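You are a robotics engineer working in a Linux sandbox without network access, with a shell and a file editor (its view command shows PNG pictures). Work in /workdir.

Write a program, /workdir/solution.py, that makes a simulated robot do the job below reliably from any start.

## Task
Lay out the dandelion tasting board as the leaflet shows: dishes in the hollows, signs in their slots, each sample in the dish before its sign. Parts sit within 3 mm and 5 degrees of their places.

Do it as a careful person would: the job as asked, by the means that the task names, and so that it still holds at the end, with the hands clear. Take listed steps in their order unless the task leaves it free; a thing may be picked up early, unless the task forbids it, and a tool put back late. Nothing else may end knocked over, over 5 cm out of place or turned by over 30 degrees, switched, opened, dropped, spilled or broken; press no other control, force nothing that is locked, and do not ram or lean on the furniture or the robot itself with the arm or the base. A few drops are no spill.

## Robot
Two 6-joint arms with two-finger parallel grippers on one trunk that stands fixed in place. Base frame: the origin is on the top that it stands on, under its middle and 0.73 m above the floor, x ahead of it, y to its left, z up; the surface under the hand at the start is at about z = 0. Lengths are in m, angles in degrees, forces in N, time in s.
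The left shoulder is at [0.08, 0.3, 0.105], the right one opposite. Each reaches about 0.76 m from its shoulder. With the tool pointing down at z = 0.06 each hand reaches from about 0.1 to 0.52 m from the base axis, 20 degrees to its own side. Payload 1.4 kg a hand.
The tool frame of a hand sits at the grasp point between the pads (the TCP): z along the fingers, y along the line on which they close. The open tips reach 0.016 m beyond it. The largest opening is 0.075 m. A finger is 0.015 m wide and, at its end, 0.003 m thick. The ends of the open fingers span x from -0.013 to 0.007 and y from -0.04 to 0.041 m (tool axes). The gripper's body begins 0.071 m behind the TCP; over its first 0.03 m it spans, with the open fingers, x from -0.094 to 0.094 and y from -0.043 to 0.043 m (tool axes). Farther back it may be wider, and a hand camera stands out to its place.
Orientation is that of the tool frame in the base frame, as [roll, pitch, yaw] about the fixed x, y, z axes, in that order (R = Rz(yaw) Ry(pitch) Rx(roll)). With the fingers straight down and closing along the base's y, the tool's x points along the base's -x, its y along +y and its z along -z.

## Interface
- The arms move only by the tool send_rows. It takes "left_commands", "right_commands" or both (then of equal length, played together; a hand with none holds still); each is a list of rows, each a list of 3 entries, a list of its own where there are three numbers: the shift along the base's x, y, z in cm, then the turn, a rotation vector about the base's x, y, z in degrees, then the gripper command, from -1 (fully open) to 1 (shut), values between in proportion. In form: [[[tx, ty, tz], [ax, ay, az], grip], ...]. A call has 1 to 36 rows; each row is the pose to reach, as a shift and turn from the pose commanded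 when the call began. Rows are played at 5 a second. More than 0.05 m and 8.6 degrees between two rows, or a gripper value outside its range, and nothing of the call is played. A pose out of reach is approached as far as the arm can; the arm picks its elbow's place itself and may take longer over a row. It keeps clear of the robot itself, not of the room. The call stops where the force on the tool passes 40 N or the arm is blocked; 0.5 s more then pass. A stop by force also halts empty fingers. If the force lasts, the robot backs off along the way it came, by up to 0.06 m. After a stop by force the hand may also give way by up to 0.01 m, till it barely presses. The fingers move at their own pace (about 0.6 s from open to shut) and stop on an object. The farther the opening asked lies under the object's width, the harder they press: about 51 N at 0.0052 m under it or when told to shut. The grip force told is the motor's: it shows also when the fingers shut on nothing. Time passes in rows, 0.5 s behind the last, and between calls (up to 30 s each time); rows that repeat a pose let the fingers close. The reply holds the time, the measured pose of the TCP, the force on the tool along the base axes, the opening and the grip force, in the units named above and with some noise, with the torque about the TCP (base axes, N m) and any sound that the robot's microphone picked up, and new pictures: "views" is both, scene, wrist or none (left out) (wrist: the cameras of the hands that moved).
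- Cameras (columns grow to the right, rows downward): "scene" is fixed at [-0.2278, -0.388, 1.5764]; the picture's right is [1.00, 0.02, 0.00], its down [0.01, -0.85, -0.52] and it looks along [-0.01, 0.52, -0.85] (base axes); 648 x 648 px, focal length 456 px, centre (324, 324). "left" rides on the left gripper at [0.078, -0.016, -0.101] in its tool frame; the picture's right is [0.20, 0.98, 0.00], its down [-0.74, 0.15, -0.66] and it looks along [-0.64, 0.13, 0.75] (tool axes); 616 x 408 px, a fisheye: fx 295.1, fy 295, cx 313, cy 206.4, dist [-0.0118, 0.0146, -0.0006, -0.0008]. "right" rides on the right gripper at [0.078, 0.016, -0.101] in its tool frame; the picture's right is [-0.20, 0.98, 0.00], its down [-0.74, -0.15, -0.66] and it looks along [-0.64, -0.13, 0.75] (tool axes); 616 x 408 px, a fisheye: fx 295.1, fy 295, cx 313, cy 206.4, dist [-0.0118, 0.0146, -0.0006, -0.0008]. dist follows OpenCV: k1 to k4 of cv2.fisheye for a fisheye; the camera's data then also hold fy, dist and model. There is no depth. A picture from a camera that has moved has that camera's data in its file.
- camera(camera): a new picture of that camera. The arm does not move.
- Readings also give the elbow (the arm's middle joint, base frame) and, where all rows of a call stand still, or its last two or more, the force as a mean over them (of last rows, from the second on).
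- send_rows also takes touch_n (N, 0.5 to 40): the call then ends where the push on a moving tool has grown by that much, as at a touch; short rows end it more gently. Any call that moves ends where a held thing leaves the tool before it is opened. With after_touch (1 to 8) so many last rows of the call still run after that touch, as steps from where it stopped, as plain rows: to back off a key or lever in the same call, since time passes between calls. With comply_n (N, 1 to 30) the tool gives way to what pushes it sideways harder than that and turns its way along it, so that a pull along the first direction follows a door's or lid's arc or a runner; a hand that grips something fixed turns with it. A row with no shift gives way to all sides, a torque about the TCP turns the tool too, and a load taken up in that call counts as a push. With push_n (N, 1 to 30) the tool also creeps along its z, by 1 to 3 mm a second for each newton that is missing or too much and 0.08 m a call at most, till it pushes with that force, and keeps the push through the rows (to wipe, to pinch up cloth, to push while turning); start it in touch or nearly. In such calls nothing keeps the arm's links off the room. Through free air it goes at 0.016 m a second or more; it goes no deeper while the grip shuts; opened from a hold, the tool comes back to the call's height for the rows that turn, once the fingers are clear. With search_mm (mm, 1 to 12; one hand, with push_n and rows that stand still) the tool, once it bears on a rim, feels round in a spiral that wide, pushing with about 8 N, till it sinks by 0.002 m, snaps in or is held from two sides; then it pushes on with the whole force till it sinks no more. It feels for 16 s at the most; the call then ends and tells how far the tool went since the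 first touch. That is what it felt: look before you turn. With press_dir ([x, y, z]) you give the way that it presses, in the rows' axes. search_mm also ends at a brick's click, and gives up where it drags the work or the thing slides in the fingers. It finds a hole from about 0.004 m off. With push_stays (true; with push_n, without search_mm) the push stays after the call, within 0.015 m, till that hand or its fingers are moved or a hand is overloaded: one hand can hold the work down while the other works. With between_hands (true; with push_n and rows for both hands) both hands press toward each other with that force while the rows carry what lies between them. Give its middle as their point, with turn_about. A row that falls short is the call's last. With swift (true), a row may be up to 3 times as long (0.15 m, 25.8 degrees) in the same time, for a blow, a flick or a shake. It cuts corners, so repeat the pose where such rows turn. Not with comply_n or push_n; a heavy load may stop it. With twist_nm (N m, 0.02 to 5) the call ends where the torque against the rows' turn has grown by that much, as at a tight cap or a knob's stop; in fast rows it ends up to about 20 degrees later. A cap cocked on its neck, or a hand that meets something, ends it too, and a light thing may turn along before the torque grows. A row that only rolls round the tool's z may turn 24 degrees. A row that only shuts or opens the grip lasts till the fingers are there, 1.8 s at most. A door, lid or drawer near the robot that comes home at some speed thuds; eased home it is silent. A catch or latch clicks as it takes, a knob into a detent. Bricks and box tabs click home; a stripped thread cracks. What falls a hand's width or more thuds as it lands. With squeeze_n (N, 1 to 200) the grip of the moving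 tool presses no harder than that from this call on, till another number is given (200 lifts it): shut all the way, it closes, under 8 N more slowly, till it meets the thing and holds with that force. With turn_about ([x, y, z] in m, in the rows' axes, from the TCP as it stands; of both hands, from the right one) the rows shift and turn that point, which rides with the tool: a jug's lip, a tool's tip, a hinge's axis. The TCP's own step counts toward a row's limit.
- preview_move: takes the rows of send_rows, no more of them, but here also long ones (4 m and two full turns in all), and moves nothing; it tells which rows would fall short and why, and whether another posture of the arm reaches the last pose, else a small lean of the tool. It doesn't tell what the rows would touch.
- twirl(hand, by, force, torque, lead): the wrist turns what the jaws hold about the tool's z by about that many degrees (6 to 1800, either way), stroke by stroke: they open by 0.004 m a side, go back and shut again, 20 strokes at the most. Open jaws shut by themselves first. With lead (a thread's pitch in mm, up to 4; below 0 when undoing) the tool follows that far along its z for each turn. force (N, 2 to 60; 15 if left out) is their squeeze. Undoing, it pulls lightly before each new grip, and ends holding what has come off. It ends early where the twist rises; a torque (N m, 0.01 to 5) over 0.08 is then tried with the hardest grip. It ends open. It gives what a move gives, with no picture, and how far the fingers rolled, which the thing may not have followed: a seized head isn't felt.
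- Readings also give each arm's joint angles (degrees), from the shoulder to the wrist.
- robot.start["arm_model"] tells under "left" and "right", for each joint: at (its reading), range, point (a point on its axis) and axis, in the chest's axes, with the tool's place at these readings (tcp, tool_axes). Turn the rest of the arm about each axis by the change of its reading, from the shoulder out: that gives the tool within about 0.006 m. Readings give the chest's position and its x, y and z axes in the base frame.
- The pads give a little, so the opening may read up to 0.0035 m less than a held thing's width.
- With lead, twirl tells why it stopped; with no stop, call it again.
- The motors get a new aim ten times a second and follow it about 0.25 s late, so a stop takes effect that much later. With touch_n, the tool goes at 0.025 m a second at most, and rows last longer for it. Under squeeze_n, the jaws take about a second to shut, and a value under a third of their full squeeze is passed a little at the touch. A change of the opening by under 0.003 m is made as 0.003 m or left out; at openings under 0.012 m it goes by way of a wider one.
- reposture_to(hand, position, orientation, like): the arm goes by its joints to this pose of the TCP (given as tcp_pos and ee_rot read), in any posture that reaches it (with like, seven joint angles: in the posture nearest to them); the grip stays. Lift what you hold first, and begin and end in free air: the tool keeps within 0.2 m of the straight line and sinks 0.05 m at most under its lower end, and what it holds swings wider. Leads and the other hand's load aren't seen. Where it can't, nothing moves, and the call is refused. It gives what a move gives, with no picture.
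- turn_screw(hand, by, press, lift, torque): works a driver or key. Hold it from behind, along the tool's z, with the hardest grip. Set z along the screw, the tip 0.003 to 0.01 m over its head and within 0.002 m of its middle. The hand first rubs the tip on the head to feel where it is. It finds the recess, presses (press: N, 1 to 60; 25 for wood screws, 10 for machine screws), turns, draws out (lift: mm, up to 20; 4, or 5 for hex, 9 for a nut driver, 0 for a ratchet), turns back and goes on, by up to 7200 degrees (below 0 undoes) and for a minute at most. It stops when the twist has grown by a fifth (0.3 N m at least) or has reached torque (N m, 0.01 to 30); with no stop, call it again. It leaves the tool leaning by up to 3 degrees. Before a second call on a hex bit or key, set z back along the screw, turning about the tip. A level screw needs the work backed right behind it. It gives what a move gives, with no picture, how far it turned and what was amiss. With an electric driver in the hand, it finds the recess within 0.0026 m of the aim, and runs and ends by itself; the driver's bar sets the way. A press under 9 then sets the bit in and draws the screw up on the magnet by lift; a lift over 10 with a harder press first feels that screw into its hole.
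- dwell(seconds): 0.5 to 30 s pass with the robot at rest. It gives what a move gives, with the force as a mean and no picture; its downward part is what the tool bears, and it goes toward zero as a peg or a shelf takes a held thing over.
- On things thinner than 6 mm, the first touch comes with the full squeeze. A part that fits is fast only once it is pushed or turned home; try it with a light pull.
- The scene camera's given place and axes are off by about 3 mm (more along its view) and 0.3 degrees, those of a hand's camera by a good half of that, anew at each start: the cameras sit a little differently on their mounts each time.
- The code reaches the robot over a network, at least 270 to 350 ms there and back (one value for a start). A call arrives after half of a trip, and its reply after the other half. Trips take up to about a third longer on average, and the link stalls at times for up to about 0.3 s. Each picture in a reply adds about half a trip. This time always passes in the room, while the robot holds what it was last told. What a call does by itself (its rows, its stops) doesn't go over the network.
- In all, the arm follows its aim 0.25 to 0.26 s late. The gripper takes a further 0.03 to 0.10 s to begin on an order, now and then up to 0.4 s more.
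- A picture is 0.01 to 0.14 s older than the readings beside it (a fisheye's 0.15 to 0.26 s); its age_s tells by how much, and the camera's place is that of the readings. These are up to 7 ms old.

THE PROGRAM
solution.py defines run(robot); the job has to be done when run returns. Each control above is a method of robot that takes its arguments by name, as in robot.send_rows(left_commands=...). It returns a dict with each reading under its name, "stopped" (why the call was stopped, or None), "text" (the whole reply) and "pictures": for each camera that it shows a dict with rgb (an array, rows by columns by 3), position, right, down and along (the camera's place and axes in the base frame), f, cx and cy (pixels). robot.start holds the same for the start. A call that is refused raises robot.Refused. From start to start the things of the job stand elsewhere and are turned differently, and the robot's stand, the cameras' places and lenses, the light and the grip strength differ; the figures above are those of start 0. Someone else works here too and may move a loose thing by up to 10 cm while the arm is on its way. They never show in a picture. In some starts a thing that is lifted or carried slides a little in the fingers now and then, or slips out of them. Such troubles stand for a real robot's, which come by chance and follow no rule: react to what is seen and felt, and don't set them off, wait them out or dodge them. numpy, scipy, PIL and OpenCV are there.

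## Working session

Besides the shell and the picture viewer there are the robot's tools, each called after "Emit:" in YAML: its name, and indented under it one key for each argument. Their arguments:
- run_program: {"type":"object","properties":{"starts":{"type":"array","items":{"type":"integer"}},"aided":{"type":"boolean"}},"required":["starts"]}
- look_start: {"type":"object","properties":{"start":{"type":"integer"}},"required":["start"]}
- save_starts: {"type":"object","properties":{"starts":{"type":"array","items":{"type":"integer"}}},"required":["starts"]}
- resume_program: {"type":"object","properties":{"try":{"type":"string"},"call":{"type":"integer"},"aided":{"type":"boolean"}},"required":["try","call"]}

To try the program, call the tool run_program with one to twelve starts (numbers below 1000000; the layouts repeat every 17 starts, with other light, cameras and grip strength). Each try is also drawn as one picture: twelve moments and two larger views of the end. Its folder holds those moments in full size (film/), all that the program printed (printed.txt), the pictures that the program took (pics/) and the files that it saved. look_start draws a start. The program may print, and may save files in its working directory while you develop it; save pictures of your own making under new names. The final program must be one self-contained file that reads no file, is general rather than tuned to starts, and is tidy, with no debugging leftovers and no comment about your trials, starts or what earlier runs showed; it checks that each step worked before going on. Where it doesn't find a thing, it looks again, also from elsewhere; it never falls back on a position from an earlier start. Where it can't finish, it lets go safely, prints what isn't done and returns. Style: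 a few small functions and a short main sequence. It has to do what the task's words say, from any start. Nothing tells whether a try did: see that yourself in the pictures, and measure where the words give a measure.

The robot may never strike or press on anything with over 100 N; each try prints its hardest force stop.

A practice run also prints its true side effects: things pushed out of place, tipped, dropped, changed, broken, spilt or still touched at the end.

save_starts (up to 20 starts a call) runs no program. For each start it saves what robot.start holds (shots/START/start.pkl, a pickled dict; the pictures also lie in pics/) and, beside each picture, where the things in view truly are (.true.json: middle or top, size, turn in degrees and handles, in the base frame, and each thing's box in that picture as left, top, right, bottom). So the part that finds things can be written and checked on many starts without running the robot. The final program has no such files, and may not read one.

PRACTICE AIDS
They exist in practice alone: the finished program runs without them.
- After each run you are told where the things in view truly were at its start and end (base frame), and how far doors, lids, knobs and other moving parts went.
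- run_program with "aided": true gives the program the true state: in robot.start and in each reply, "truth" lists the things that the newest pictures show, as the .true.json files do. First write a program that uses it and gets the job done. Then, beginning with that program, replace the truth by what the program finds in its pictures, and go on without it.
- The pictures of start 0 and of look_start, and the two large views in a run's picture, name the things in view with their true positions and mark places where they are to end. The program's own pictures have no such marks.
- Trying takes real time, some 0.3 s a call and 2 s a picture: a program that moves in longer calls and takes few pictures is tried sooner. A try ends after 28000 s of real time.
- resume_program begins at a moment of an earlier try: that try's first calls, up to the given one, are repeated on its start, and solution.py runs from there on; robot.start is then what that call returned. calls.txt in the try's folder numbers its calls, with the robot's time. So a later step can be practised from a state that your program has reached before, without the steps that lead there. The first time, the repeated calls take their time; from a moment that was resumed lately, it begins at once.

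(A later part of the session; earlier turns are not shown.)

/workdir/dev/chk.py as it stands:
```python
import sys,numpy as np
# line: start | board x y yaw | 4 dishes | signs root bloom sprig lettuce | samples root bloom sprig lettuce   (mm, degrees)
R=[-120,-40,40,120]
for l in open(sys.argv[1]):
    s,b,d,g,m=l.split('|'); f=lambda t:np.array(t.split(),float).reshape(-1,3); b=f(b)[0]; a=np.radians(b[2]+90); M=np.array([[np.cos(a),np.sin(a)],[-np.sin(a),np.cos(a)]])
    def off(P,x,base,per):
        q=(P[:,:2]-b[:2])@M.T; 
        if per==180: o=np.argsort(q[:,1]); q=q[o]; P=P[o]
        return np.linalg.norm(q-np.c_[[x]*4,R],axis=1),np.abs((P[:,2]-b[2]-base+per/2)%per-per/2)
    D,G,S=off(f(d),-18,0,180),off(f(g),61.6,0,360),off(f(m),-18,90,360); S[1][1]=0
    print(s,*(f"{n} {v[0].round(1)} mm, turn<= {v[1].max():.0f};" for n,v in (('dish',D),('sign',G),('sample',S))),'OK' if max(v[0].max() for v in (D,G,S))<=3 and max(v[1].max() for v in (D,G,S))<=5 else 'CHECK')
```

Emit:
run_program:
  starts: [410,411,412,413,414,415,416,417,418,419]
  aided: false

```text
start 410: the program ran to its end; ended at 1009 s after 303 calls; force stops 0; side effects: none; picture: runs/036_start410/film.png
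truly, at the start (base frame, m): tasting board middle [0.418, 0.208, 0.013], turned -91.0 degrees; tasting dish middle [0.191, 0.443, 0.011], turned -115.0 degrees; lettuce sign middle [0.439, -0.09, 0.038], turned -100.0 degrees; lettuce heart middle [0.168, 0.025, 0.014], turned 33.0 degrees; tasting dish middle [0.29, 0.556, 0.011], turned -80.0 degrees; leaf sign middle [0.505, -0.04, 0.038], turned -100.0 degrees; dandelion leaf sprig middle [0.266, 0.282, 0.01], turned -107.0 degrees; tasting dish middle [0.404, 0.436, 0.011], turned -97.0 degrees; flower sign middle [0.494, -0.099, 0.038], turned -100.0 degrees; dandelion bloom middle [0.274, 0.066, 0.009], turned -85.0 degrees; tasting dish middle [0.439, 0.551, 0.011], turned -124.0 degrees; root sign middle [0.45, -0.031, 0.038], turned -100.0 degrees; root stick middle [0.209, 0.155, 0.01], turned 69.0 degrees; mill hopper middle [0.452, -0.355, 0.023], turned -90.0 degrees; spindle cap middle [0.377, -0.235, 0.009], turned -90.0 degrees; grounds drawer middle [0.298, -0.346, 0.024], turned -86.0 degrees
truly, at the end (base frame, m): tasting board middle [0.418, 0.208, 0.013], turned -91.0 degrees; tasting dish middle [0.396, 0.088, 0.031], turned -91.0 degrees; lettuce sign middle [0.482, 0.326, 0.042], turned -90.0 degrees; lettuce heart middle [0.402, 0.328, 0.038], turned -1.0 degrees; tasting dish middle [0.398, 0.168, 0.031], turned -91.0 degrees; leaf sign middle [0.481, 0.246, 0.042], turned -92.0 degrees; dandelion leaf sprig middle [0.401, 0.249, 0.034], turned -1.0 degrees; tasting dish middle [0.4, 0.248, 0.031], turned -91.0 degrees; flower sign middle [0.479, 0.166, 0.042], turned -92.0 degrees; dandelion bloom middle [0.397, 0.168, 0.033], turned -114.0 degrees; tasting dish middle [0.401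, 0.328, 0.031], turned -91.0 degrees; root sign middle [0.477, 0.086, 0.042], turned -91.0 degrees; root stick middle [0.396, 0.088, 0.034], turned 0.0 degrees; mill hopper middle [0.452, -0.355, 0.023], turned -90.0 degrees; spindle cap middle [0.377, -0.235, 0.009], turned -90.0 degrees; grounds drawer middle [0.298, -0.346, 0.024], turned -86.0 degrees
Trying again: the dish for the lettuce is no longer where it was
The board is laid out.

start 411: the program ran to its end; ended at 1005 s after 290 calls; force stops 0; side effects: none; picture: runs/036_start411/film.png
truly, at the start (base frame, m): tasting board middle [0.362, 0.366, 0.013], turned -94.0 degrees; tasting dish middle [0.232, 0.602, 0.011], turned -96.0 degrees; lettuce sign middle [0.383, 0.054, 0.038], turned -74.0 degrees; lettuce heart middle [0.261, 0.032, 0.014], turned -35.0 degrees; tasting dish middle [0.17, 0.705, 0.011], turned -58.0 degrees; leaf sign middle [0.42, 0.127, 0.038], turned -74.0 degrees; dandelion leaf sprig middle [0.177, 0.386, 0.01], turned -57.0 degrees; tasting dish middle [0.395, 0.599, 0.011], turned -90.0 degrees; flower sign middle [0.436, 0.069, 0.038], turned -74.0 degrees; tasting dish middle [0.432, 0.681, 0.011], turned -80.0 degrees; root sign middle [0.366, 0.111, 0.038], turned -74.0 degrees; root stick middle [0.201, 0.227, 0.01], turned 82.0 degrees; mill hopper middle [0.402, -0.205, 0.023], turned -90.0 degrees; tasting leaflet middle [0.578, 0.371, 0.133], turned -91.0 degrees; grounds drawer middle [0.248, -0.196, 0.024], turned -86.0 degrees; burr spindle middle [0.397, -0.505, 0.073], turned -90.0 degrees
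truly, at the end (base frame, m): tasting board middle [0.362, 0.366, 0.013], turned -94.0 degrees; tasting dish middle [0.335, 0.248, 0.031], turned -94.0 degrees; lettuce sign middle [0.433, 0.481, 0.042], turned -94.0 degrees; lettuce heart middle [0.351, 0.487, 0.038], turned -5.0 degrees; tasting dish middle [0.346, 0.407, 0.031], turned -94.0 degrees; leaf sign middle [0.427, 0.402, 0.042], turned -94.0 degrees; dandelion leaf sprig middle [0.347, 0.406, 0.034], turned -4.0 degrees; tasting dish middle [0.34, 0.328, 0.031], turned -94.0 degrees; flower sign middle [0.421, 0.321, 0.042], turned -94.0 degrees; dandelion bloom middle [0.342, 0.327, 0.033], turned 22.0 degrees; tasting dish middle [0.353, 0.488, 0.031], turned -94.0 degrees; root sign middle [0.416, 0.242, 0.042], turned -94.0 degrees; root stick middle [0.335, 0.248, 0.034], turned -4.0 degrees; mill hopper middle [0.402, -0.205, 0.023], turned -90.0 degrees; grounds drawer middle [0.248, -0.196, 0.024], turned -86.0 degrees; burr spindle middle [0.397, -0.505, 0.073], turned -90.0 degrees
Trying again: the dish for the root is no longer where it was
The board is laid out.

start 412: the program ran to its end; ended at 1042 s after 314 calls; force stops 0; side effects: none; picture: runs/036_start412/film.png
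truly, at the start (base frame, m): tasting board middle [0.393, 0.372, 0.013], turned -94.0 degrees; tasting dish middle [0.204, 0.564, 0.011], turned -103.0 degrees; lettuce sign middle [0.38, 0.026, 0.038], turned -98.0 degrees; lettuce heart middle [0.216, 0.078, 0.014], turned -4.0 degrees; tasting dish middle [0.279, 0.685, 0.011], turned -123.0 degrees; leaf sign middle [0.444, 0.078, 0.038], turned -98.0 degrees; dandelion leaf sprig middle [0.236, 0.464, 0.01], turned -77.0 degrees; tasting dish middle [0.454, 0.599, 0.011], turned -99.0 degrees; flower sign middle [0.436, 0.019, 0.038], turned -98.0 degrees; dandelion bloom middle [0.231, 0.164, 0.009], turned -114.0 degrees; tasting dish middle [0.429, 0.719, 0.011], turned -92.0 degrees; root sign middle [0.388, 0.086, 0.038], turned -98.0 degrees; root stick middle [0.225, 0.308, 0.01], turned 113.0 degrees; mill hopper middle [0.452, -0.205, 0.023], turned -90.0 degrees; grounds drawer middle [0.298, -0.196, 0.024], turned -86.0 degrees; tasting leaflet middle [0.613, 0.335, 0.133], turned -86.0 degrees
truly, at the end (base frame, m): tasting board middle [0.393, 0.372, 0.013], turned -94.0 degrees; tasting dish middle [0.367, 0.254, 0.031], turned -94.0 degrees; lettuce sign middle [0.463, 0.489, 0.042], turned -94.0 degrees; lettuce heart middle [0.383, 0.493, 0.038], turned -2.0 degrees; tasting dish middle [0.372, 0.333, 0.031], turned 86.0 degrees; leaf sign middle [0.458, 0.409, 0.042], turned -94.0 degrees; dandelion leaf sprig middle [0.378, 0.414, 0.034], turned -3.0 degrees; tasting dish middle [0.378, 0.414, 0.031], turned -94.0 degrees; flower sign middle [0.453, 0.329, 0.042], turned -93.0 degrees; dandelion bloom middle [0.374, 0.333, 0.033], turned 13.0 degrees; tasting dish middle [0.382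, 0.493, 0.031], turned -94.0 degrees; root sign middle [0.447, 0.249, 0.042], turned -94.0 degrees; root stick middle [0.367, 0.254, 0.034], turned -3.0 degrees; mill hopper middle [0.452, -0.205, 0.023], turned -90.0 degrees; grounds drawer middle [0.298, -0.196, 0.024], turned -86.0 degrees; burr spindle middle [0.447, -0.505, 0.073], turned -90.0 degrees
The board is laid out.

start 413: the program ran to its end; ended at 1044 s after 312 calls; force stops 0; side effects: none; picture: runs/036_start413/film.png
truly, at the start (base frame, m): tasting board middle [0.357, 0.357, 0.013], turned -92.0 degrees; tasting dish middle [0.191, 0.602, 0.011], turned -96.0 degrees; lettuce sign middle [0.431, 0.065, 0.038], turned -112.0 degrees; lettuce heart middle [0.344, 0.046, 0.014], turned -1.0 degrees; tasting dish middle [0.202, 0.698, 0.011], turned -80.0 degrees; leaf sign middle [0.506, 0.099, 0.038], turned -112.0 degrees; dandelion leaf sprig middle [0.159, 0.417, 0.01], turned -117.0 degrees; tasting dish middle [0.393, 0.587, 0.011], turned -82.0 degrees; flower sign middle [0.483, 0.044, 0.038], turned -112.0 degrees; dandelion bloom middle [0.337, 0.11, 0.009], turned -88.0 degrees; tasting dish middle [0.405, 0.686, 0.011], turned -123.0 degrees; root sign middle [0.454, 0.121, 0.038], turned -112.0 degrees; root stick middle [0.226, 0.339, 0.01], turned 89.0 degrees; mill hopper middle [0.402, -0.205, 0.023], turned -90.0 degrees; tasting leaflet middle [0.577, 0.383, 0.133], turned -90.0 degrees; grounds drawer middle [0.248, -0.196, 0.024], turned -86.0 degrees
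truly, at the end (base frame, m): tasting board middle [0.357, 0.357, 0.013], turned -92.0 degrees; tasting dish middle [0.334, 0.238, 0.031], turned -92.0 degrees; lettuce sign middle [0.423, 0.475, 0.042], turned -92.0 degrees; lettuce heart middle [0.343, 0.478, 0.038], turned -2.0 degrees; tasting dish middle [0.339, 0.399, 0.031], turned -92.0 degrees; leaf sign middle [0.421, 0.395, 0.042], turned -92.0 degrees; dandelion leaf sprig middle [0.34, 0.399, 0.034], turned -2.0 degrees; tasting dish middle [0.337, 0.318, 0.031], turned -92.0 degrees; flower sign middle [0.418, 0.316, 0.042], turned -92.0 degrees; dandelion bloom middle [0.337, 0.317, 0.033], turned 39.0 degrees; tasting dish middle [0.343, 0.478, 0.031], turned -92.0 degrees; root sign middle [0.416, 0.235, 0.042], turned -92.0 degrees; root stick middle [0.335, 0.238, 0.034], turned -2.0 degrees; mill hopper middle [0.402, -0.205, 0.023], turned -90.0 degrees; grounds drawer middle [0.248, -0.196, 0.024], turned -86.0 degrees; burr spindle middle [0.397, -0.505, 0.073], turned -90.0 degrees
The board is laid out.

start 414: the program ran to its end; ended at 1078 s after 307 calls; force stops 0; side effects: none; picture: runs/036_start414/film.png
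truly, at the start (base frame, m): tasting board middle [0.401, 0.326, 0.013], turned -95.0 degrees; tasting dish middle [0.225, 0.56, 0.011], turned -93.0 degrees; lettuce sign middle [0.404, 0.021, 0.038], turned -79.0 degrees; tasting dish middle [0.25, 0.653, 0.011], turned -73.0 degrees; leaf sign middle [0.447, 0.091, 0.038], turned -79.0 degrees; dandelion leaf sprig middle [0.23, 0.387, 0.01], turned -55.0 degrees; tasting dish middle [0.449, 0.551, 0.011], turned -88.0 degrees; flower sign middle [0.459, 0.032, 0.038], turned -79.0 degrees; dandelion bloom middle [0.254, 0.13, 0.009], turned -113.0 degrees; tasting dish middle [0.423, 0.647, 0.011], turned -102.0 degrees; root sign middle [0.392, 0.08, 0.038], turned -79.0 degrees; root stick middle [0.22, 0.244, 0.01], turned 101.0 degrees; mill hopper middle [0.452, -0.255, 0.023], turned -90.0 degrees; grounds drawer middle [0.298, -0.246, 0.024], turned -86.0 degrees; spindle cap middle [0.377, -0.135, 0.009], turned -90.0 degrees; spacer collar middle [0.287, -0.135, 0.008], turned -90.0 degrees
truly, at the end (base frame, m): tasting board middle [0.401, 0.326, 0.013], turned -95.0 degrees; tasting dish middle [0.373, 0.209, 0.031], turned -95.0 degrees; lettuce sign middle [0.474, 0.441, 0.042], turned -95.0 degrees; lettuce heart middle [0.392, 0.447, 0.038], turned -5.0 degrees; tasting dish middle [0.379, 0.288, 0.031], turned -95.0 degrees; leaf sign middle [0.467, 0.361, 0.042], turned -95.0 degrees; dandelion leaf sprig middle [0.386, 0.368, 0.034], turned -5.0 degrees; tasting dish middle [0.386, 0.368, 0.031], turned -95.0 degrees; flower sign middle [0.46, 0.281, 0.042], turned -95.0 degrees; dandelion bloom middle [0.379, 0.288, 0.033], turned 19.0 degrees; tasting dish middle [0.394, 0.448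, 0.031], turned -95.0 degrees; root sign middle [0.453, 0.202, 0.042], turned -95.0 degrees; root stick middle [0.373, 0.209, 0.034], turned -5.0 degrees; mill hopper middle [0.452, -0.255, 0.023], turned -90.0 degrees; grounds drawer middle [0.298, -0.246, 0.024], turned -86.0 degrees; spindle cap middle [0.377, -0.135, 0.009], turned -90.0 degrees
The board is laid out.

start 415: the program ran to its end; ended at 1089 s after 322 calls; force stops 0; side effects: none; picture: runs/036_start415/film.png
truly, at the start (base frame, m): tasting board middle [0.389, 0.331, 0.013], turned -89.0 degrees; tasting dish middle [0.218, 0.532, 0.011], turned -108.0 degrees; lettuce sign middle [0.432, 0.028, 0.038], turned -65.0 degrees; lettuce heart middle [0.206, 0.056, 0.014], turned -6.0 degrees; tasting dish middle [0.242, 0.661, 0.011], turned -84.0 degrees; leaf sign middle [0.458, 0.106, 0.038], turned -65.0 degrees; dandelion leaf sprig middle [0.212, 0.361, 0.01], turned -55.0 degrees; tasting dish middle [0.431, 0.546, 0.011], turned -93.0 degrees; flower sign middle [0.483, 0.051, 0.038], turned -65.0 degrees; dandelion bloom middle [0.293, 0.046, 0.009], turned -64.0 degrees; tasting dish middle [0.397, 0.671, 0.011], turned -88.0 degrees; root sign middle [0.407, 0.082, 0.038], turned -65.0 degrees; root stick middle [0.247, 0.18, 0.01], turned 101.0 degrees; mill hopper middle [0.452, -0.255, 0.023], turned -90.0 degrees; grounds drawer middle [0.298, -0.246, 0.024], turned -86.0 degrees; spindle cap middle [0.377, -0.135, 0.009], turned -90.0 degrees
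truly, at the end (base frame, m): tasting board middle [0.389, 0.331, 0.013], turned -89.0 degrees; tasting dish middle [0.371, 0.291, 0.031], turned -89.0 degrees; lettuce sign middle [0.45, 0.452, 0.042], turned -90.0 degrees; lettuce heart middle [0.37, 0.451, 0.038], turned 2.0 degrees; tasting dish middle [0.371, 0.211, 0.031], turned -89.0 degrees; leaf sign middle [0.451, 0.372, 0.042], turned -90.0 degrees; dandelion leaf sprig middle [0.371, 0.371, 0.034], turned 1.0 degrees; tasting dish middle [0.37, 0.451, 0.031], turned -89.0 degrees; flower sign middle [0.451, 0.292, 0.042], turned -89.0 degrees; dandelion bloom middle [0.37, 0.292, 0.033], turned -111.0 degrees; tasting dish middle [0.371, 0.371, 0.031], turned -89.0 degrees; root sign middle [0.453, 0.211, 0.042], turned -89.0 degrees; root stick middle [0.373, 0.211, 0.034], turned 1.0 degrees; mill hopper middle [0.452, -0.255, 0.023], turned -90.0 degrees; grounds drawer middle [0.298, -0.246, 0.024], turned -86.0 degrees; spindle cap middle [0.377, -0.135, 0.009], turned -90.0 degrees
The board is laid out.

start 416: the program ran to its end; ended at 1209 s after 367 calls; force stops 0; side effects: none; picture: runs/036_start416/film.png
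truly, at the start (base frame, m): tasting board middle [0.344, 0.172, 0.013], turned -92.0 degrees; tasting dish middle [0.248, 0.399, 0.011], turned -86.0 degrees; lettuce sign middle [0.438, -0.113, 0.038], turned -95.0 degrees; lettuce heart middle [0.146, -0.123, 0.014], turned -42.0 degrees; tasting dish middle [0.195, 0.507, 0.011], turned -105.0 degrees; leaf sign middle [0.499, -0.058, 0.038], turned -95.0 degrees; dandelion leaf sprig middle [0.143, 0.216, 0.01], turned -88.0 degrees; tasting dish middle [0.37, 0.399, 0.011], turned -93.0 degrees; flower sign middle [0.494, -0.118, 0.038], turned -95.0 degrees; dandelion bloom middle [0.291, -0.069, 0.009], turned -93.0 degrees; tasting dish middle [0.349, 0.51, 0.011], turned -82.0 degrees; root sign middle [0.443, -0.054, 0.038], turned -95.0 degrees; root stick middle [0.2, 0.059, 0.01], turned 86.0 degrees; spindle cap middle [0.327, -0.285, 0.009], turned -90.0 degrees; mill hopper middle [0.402, -0.405, 0.023], turned -90.0 degrees; tasting leaflet middle [0.564, 0.215, 0.133], turned -86.0 degrees
truly, at the end (base frame, m): tasting board middle [0.344, 0.172, 0.013], turned -92.0 degrees; tasting dish middle [0.32, 0.053, 0.031], turned -92.0 degrees; lettuce sign middle [0.411, 0.289, 0.042], turned -92.0 degrees; lettuce heart middle [0.332, 0.293, 0.038], turned -2.0 degrees; tasting dish middle [0.323, 0.133, 0.031], turned -92.0 degrees; leaf sign middle [0.407, 0.209, 0.042], turned -94.0 degrees; dandelion leaf sprig middle [0.327, 0.213, 0.034], turned -2.0 degrees; tasting dish middle [0.33, 0.292, 0.031], turned -93.0 degrees; flower sign middle [0.404, 0.129, 0.042], turned -94.0 degrees; dandelion bloom middle [0.323, 0.133, 0.033], turned -114.0 degrees; tasting dish middle [0.327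, 0.213, 0.031], turned -93.0 degrees; root sign middle [0.401, 0.049, 0.042], turned -93.0 degrees; root stick middle [0.319, 0.053, 0.034], turned -2.0 degrees; spindle cap middle [0.327, -0.285, 0.009], turned -90.0 degrees; mill hopper middle [0.402, -0.405, 0.023], turned -90.0 degrees; spacer collar middle [0.237, -0.285, 0.008], turned -90.0 degrees
Trying again: stopped in row 3 (left hand): the held thing left the tool; the commanded pose is now the measured one
The board is laid out.

start 417: the program ran to its end; ended at 1037 s after 304 calls; force stops 0; side effects: none; picture: runs/036_start417/film.png
truly, at the start (base frame, m): tasting board middle [0.414, 0.307, 0.013], turned -94.0 degrees; tasting dish middle [0.259, 0.535, 0.011], turned -90.0 degrees; lettuce sign middle [0.463, -0.018, 0.038], turned -57.0 degrees; lettuce heart middle [0.195, 0.146, 0.014], turned -31.0 degrees; tasting dish middle [0.248, 0.643, 0.011], turned -124.0 degrees; leaf sign middle [0.478, 0.063, 0.038], turned -57.0 degrees; dandelion leaf sprig middle [0.243, 0.418, 0.01], turned -105.0 degrees; tasting dish middle [0.463, 0.531, 0.011], turned -84.0 degrees; flower sign middle [0.51, 0.013, 0.038], turned -57.0 degrees; dandelion bloom middle [0.357, 0.031, 0.009], turned -111.0 degrees; tasting dish middle [0.432, 0.63, 0.011], turned -94.0 degrees; root sign middle [0.43, 0.033, 0.038], turned -57.0 degrees; root stick middle [0.246, 0.293, 0.01], turned 51.0 degrees; mill hopper middle [0.452, -0.255, 0.023], turned -90.0 degrees; grounds drawer middle [0.298, -0.246, 0.024], turned -86.0 degrees; spindle cap middle [0.377, -0.135, 0.009], turned -90.0 degrees
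truly, at the end (base frame, m): tasting board middle [0.414, 0.307, 0.013], turned -94.0 degrees; tasting dish middle [0.386, 0.189, 0.031], turned -94.0 degrees; lettuce sign middle [0.485, 0.421, 0.042], turned -94.0 degrees; lettuce heart middle [0.406, 0.428, 0.038], turned -4.0 degrees; tasting dish middle [0.392, 0.268, 0.031], turned 86.0 degrees; leaf sign middle [0.479, 0.342, 0.042], turned -95.0 degrees; dandelion leaf sprig middle [0.398, 0.349, 0.034], turned -3.0 degrees; tasting dish middle [0.398, 0.349, 0.031], turned -94.0 degrees; flower sign middle [0.473, 0.262, 0.042], turned -95.0 degrees; dandelion bloom middle [0.393, 0.267, 0.033], turned 16.0 degrees; tasting dish middle [0.406, 0.428, 0.031], turned -94.0 degrees; root sign middle [0.467, 0.182, 0.042], turned -94.0 degrees; root stick middle [0.386, 0.189, 0.034], turned -4.0 degrees; mill hopper middle [0.452, -0.255, 0.023], turned -90.0 degrees; grounds drawer middle [0.298, -0.246, 0.024], turned -86.0 degrees; spindle cap middle [0.377, -0.135, 0.009], turned -90.0 degrees
The board is laid out.

start 418: the program ran to its end; ended at 1118 s after 326 calls; force stops 0; side effects: none; picture: runs/036_start418/film.png
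truly, at the start (base frame, m): tasting board middle [0.393, 0.368, 0.013], turned -94.0 degrees; tasting dish middle [0.294, 0.607, 0.011], turned -90.0 degrees; lettuce sign middle [0.399, 0.025, 0.038], turned -92.0 degrees; lettuce heart middle [0.184, 0.131, 0.014], turned -36.0 degrees; tasting dish middle [0.305, 0.687, 0.011], turned -105.0 degrees; leaf sign middle [0.457, 0.083, 0.038], turned -92.0 degrees; dandelion leaf sprig middle [0.231, 0.448, 0.01], turned -55.0 degrees; tasting dish middle [0.423, 0.593, 0.011], turned -87.0 degrees; flower sign middle [0.455, 0.023, 0.038], turned -92.0 degrees; dandelion bloom middle [0.311, 0.084, 0.009], turned -102.0 degrees; tasting dish middle [0.469, 0.712, 0.011], turned -70.0 degrees; root sign middle [0.401, 0.085, 0.038], turned -92.0 degrees; root stick middle [0.226, 0.324, 0.01], turned 90.0 degrees; mill hopper middle [0.452, -0.205, 0.023], turned -90.0 degrees; grounds drawer middle [0.298, -0.196, 0.024], turned -86.0 degrees; burr spindle middle [0.447, -0.505, 0.073], turned -90.0 degrees
truly, at the end (base frame, m): tasting board middle [0.393, 0.368, 0.013], turned -94.0 degrees; tasting dish middle [0.366, 0.25, 0.031], turned -94.0 degrees; lettuce sign middle [0.464, 0.483, 0.042], turned -94.0 degrees; lettuce heart middle [0.382, 0.49, 0.038], turned -4.0 degrees; tasting dish middle [0.377, 0.409, 0.031], turned -94.0 degrees; leaf sign middle [0.458, 0.403, 0.042], turned -95.0 degrees; dandelion leaf sprig middle [0.378, 0.409, 0.034], turned -4.0 degrees; tasting dish middle [0.372, 0.329, 0.031], turned -94.0 degrees; flower sign middle [0.453, 0.323, 0.042], turned -94.0 degrees; dandelion bloom middle [0.372, 0.329, 0.033], turned 35.0 degrees; tasting dish middle [0.384, 0.49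, 0.031], turned -94.0 degrees; root sign middle [0.447, 0.244, 0.042], turned -94.0 degrees; root stick middle [0.367, 0.25, 0.034], turned -4.0 degrees; mill hopper middle [0.452, -0.205, 0.023], turned -90.0 degrees; grounds drawer middle [0.298, -0.196, 0.024], turned -86.0 degrees; burr spindle middle [0.447, -0.505, 0.073], turned -90.0 degrees
Trying again: stopped in row 4 (left hand): the held thing left the tool; the commanded pose is now the measured one
The board is laid out.

start 419: the program ran to its end; ended at 1127 s after 326 calls; force stops 0; side effects: none; picture: runs/036_start419/film.png
truly, at the start (base frame, m): tasting board middle [0.399, 0.362, 0.013], turned -92.0 degrees; tasting dish middle [0.306, 0.596, 0.011], turned -82.0 degrees; lettuce sign middle [0.431, 0.032, 0.038], turned -65.0 degrees; lettuce heart middle [0.236, 0.042, 0.014], turned -12.0 degrees; tasting dish middle [0.303, 0.708, 0.011], turned -128.0 degrees; leaf sign middle [0.457, 0.11, 0.038], turned -65.0 degrees; dandelion leaf sprig middle [0.237, 0.459, 0.01], turned -120.0 degrees; tasting dish middle [0.433, 0.59, 0.011], turned -92.0 degrees; flower sign middle [0.482, 0.056, 0.038], turned -65.0 degrees; tasting dish middle [0.551, 0.674, 0.011], turned -86.0 degrees; root sign middle [0.406, 0.087, 0.038], turned -65.0 degrees; root stick middle [0.248, 0.248, 0.01], turned 88.0 degrees; mill hopper middle [0.452, -0.205, 0.023], turned -90.0 degrees; grounds drawer middle [0.298, -0.196, 0.024], turned -86.0 degrees; burr spindle middle [0.447, -0.505, 0.073], turned -90.0 degrees; spindle holder middle [0.447, -0.505, 0.01], turned -90.0 degrees
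truly, at the end (base frame, m): tasting board middle [0.399, 0.362, 0.013], turned -92.0 degrees; tasting dish middle [0.375, 0.243, 0.031], turned -92.0 degrees; lettuce sign middle [0.466, 0.48, 0.042], turned -92.0 degrees; lettuce heart middle [0.386, 0.482, 0.038], turned -2.0 degrees; tasting dish middle [0.379, 0.323, 0.031], turned -92.0 degrees; leaf sign middle [0.461, 0.4, 0.042], turned -92.0 degrees; dandelion leaf sprig middle [0.382, 0.403, 0.034], turned 1.0 degrees; tasting dish middle [0.382, 0.404, 0.031], turned -92.0 degrees; flower sign middle [0.459, 0.319, 0.042], turned -92.0 degrees; dandelion bloom middle [0.38, 0.323, 0.033], turned 60.0 degrees; tasting dish middle [0.385, 0.483, 0.031], turned -92.0 degrees; root sign middle [0.456, 0.24, 0.042], turned -92.0 degrees; root stick middle [0.376, 0.243, 0.034], turned -2.0 degrees; mill hopper middle [0.452, -0.205, 0.023], turned -90.0 degrees; grounds drawer middle [0.298, -0.196, 0.024], turned -86.0 degrees; burr spindle middle [0.447, -0.505, 0.073], turned -90.0 degrees
The board is laid out.
```

```bash
cd /workdir/dev; cat > r36.txt <<'E'
410|418 208 -91|396 88 -91 398 168 -91 400 248 -91 401 328 -91|477 86 -91 479 166 -92 481 246 -92 482 326 -90|396 88 0 397 168 -114 401 249 -1 402 328 -1
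411|362 366 -94|335 248 -94 346 407 -94 340 328 -94 353 488 -94|416 242 -94 421 321 -94 427 402 -94 433 481 -94|335 248 -4 342 327 22 347 406 -4 351 487 -5
412|393 372 -94|367 254 -94 372 333 86 378 414 -94 382 493 -94|447 249 -94 453 329 -93 458 409 -94 463 489 -94|367 254 -3 374 333 13 378 414 -3 383 493 -2
413|357 357 -92|334 238 -92 339 399 -92 337 318 -92 343 478 -92|416 235 -92 418 316 -92 421 395 -92 423 475 -92|335 238 -2 337 317 39 340 399 -2 343 478 -2
414|401 326 -95|373 209 -95 379 288 -95 386 368 -95 394 448 -95|453 202 -95 460 281 -95 467 361 -95 474 441 -95|373 209 -5 379 288 19 386 368 -5 392 447 -5
415|389 331 -89|371 291 -89 371 211 -89 370 451 -89 371 371 -89|453 211 -89 451 292 -89 451 372 -90 450 452 -90|373 211 1 370 292 -111 371 371 1 370 451 2
416|344 172 -92|320 53 -92 323 133 -92 330 292 -93 327 213 -93|401 49 -93 404 129 -94 407 209 -94 411 289 -92|319 53 -2 323 133 -114 327 213 -2 332 293 -2
417|414 307 -94|386 189 -94 392 268 86 398 349 -94 406 428 -94|467 182 -94 473 262 -95 479 342 -95 485 421 -94|386 189 -4 393 267 16 398 349 -3 406 428 -4
418|393 368 -94|366 250 -94 377 409 -94 372 329 -94 384 490 -94|447 244 -94 453 323 -94 458 403 -95 464 483 -94|367 250 -4 372 329 35 378 409 -4 382 490 -4
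419|399 362 -92|375 243 -92 379 323 -92 382 404 -92 385 483 -92|456 240 -92 459 319 -92 461 400 -92 466 480 -92|376 243 -2 380 323 60 382 403 1 386 482 -2
E
python3 chk.py r36.txt; python3 chk2.py r36.txt
```

```text
410 dish [1.9 1.3 0.8 1.1] mm, turn<= 0; sign [1.1 0.9 1.2 1. ] mm, turn<= 1; sample [1.9 2.3 0.8 0.3] mm, turn<= 1; OK
411 dish [0.8 1.4 0.8 1.2] mm, turn<= 0; sign [0.9 0.9 0.9 1.2] mm, turn<= 0; sample [0.8 0.8 1.2 1.4] mm, turn<= 1; OK
412 dish [0.6 0.4 0.9 1.4] mm, turn<= 0; sign [1.4 1.8 1.6 1.6] mm, turn<= 1; sample [0.6 1.8 0.9 0.4] mm, turn<= 2; OK
413 dish [0.9 0.7 2.  0.5] mm, turn<= 0; sign [1.6 1.4 1.1 0.3] mm, turn<= 0; sample [0.3 0.9 1.5 0.5] mm, turn<= 0; OK
414 dish [1.  0.6 0.8 1. ] mm, turn<= 0; sign [1.4 1.1 1.3 1.4] mm, turn<= 0; sample [1.  0.6 0.8 1.5] mm, turn<= 0; OK
415 dish [2.1 0.8 0.8 1.1] mm, turn<= 0; sign [1.1 0.3 1.1 1.5] mm, turn<= 1; sample [0.3 2.1 0.8 1.1] mm, turn<= 1; OK
416 dish [1.8 1.7 0.6 0.6] mm, turn<= 1; sign [1.  0.9 0.8 1.5] mm, turn<= 2; sample [2.8 1.7 0.6 1.9] mm, turn<= 0; OK
417 dish [1.7 1.3 1.2 1.6] mm, turn<= 0; sign [1.  0.9 1.  1.8] mm, turn<= 1; sample [1.7 1.4 1.2 1.6] mm, turn<= 1; OK
418 dish [0.8 0.4 0.8 1.2] mm, turn<= 0; sign [0.9 1.6 1.  1.2] mm, turn<= 1; sample [0.6 0.4 0.2 1.8] mm, turn<= 0; OK
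419 dish [1.8 0.7 1.5 0.5] mm, turn<= 0; sign [0.4 0.9 1.  1.3] mm, turn<= 0; sample [0.9 0.5 0.6 1. ] mm, turn<= 3; OK
410 yaw -91.3 dish<=1.4 sign<=0.8 samples [1.1 1.9 1.1 0.4] turn<=1 OK
411 yaw -94.2 dish<=1.5 sign<=1.0 samples [0.6 0.8 1.4 2.1] turn<=1 OK
412 yaw -93.6 dish<=1.1 sign<=0.9 samples [0.8 1.3 0.5 0.3] turn<=2 OK
413 yaw -91.9 dish<=2.0 sign<=1.1 samples [0.4 1.4 1.3 0.3] turn<=0 OK
414 yaw -95.0 dish<=1.1 sign<=0.9 samples [0.6 1.1 1.  2. ] turn<=0 OK
415 yaw -89.4 dish<=1.5 sign<=1.2 samples [0.5 2.  0.1 0.1] turn<=1 OK
416 yaw -92.4 dish<=1.3 sign<=0.7 samples [1.9 1.3 0.7 1.3] turn<=0 OK
417 yaw -94.4 dish<=1.7 sign<=0.7 samples [1.1 1.3 1.7 0.5] turn<=1 OK
418 yaw -94.1 dish<=1.3 sign<=1.2 samples [0.6 0.6 0.3 2.4] turn<=0 OK
419 yaw -92.3 dish<=1.1 sign<=1.0 samples [0.1 0.8 0.4 1. ] turn<=3 OK
dish mean [[-0.9, 0.2], [-0.9, -0.1], [-0.8, 0.4], [-0.4, 0.2]] sd [[0.4, 0.2], [0.3, 0.3], [0.6, 0.5], [0.5, 0.5]]
sign mean [[0.6, -0.1], [0.4, -0.1], [0.3, 0.1], [0.5, 0.0]] sd [[0.4, 0.4], [0.3, 0.5], [0.5, 0.3], [0.3, 0.4]]
sample mean [[-0.5, 0.2], [-0.5, -0.2], [-0.4, 0.3], [-0.5, -0.0]] sd [[0.7, 0.2], [1.0, 0.6], [0.5, 0.7], [1.1, 0.5]]
sample - half dish: mean [[-0.06, 0.11], [-0.03, -0.2], [0.01, 0.1], [-0.28, -0.11]] sd [[0.71, 0.12], [1.01, 0.58], [0.4, 0.56], [1.2, 0.55]]
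sample - dish: mean [[0.4, 0.01], [0.42, -0.16], [0.41, -0.08], [-0.08, -0.22]] sd [[0.8, 0.03], [1.03, 0.58], [0.49, 0.53], [1.35, 0.65]]
bloom x [-1.9  0.6  1.2 -1.  -1.  -1.7 -1.2 -0.1 -0.6  0.8] dish x [-0.9 -1.5 -0.8 -1.  -1.  -0.7 -1.2 -1.1 -0.6 -0.2]
```

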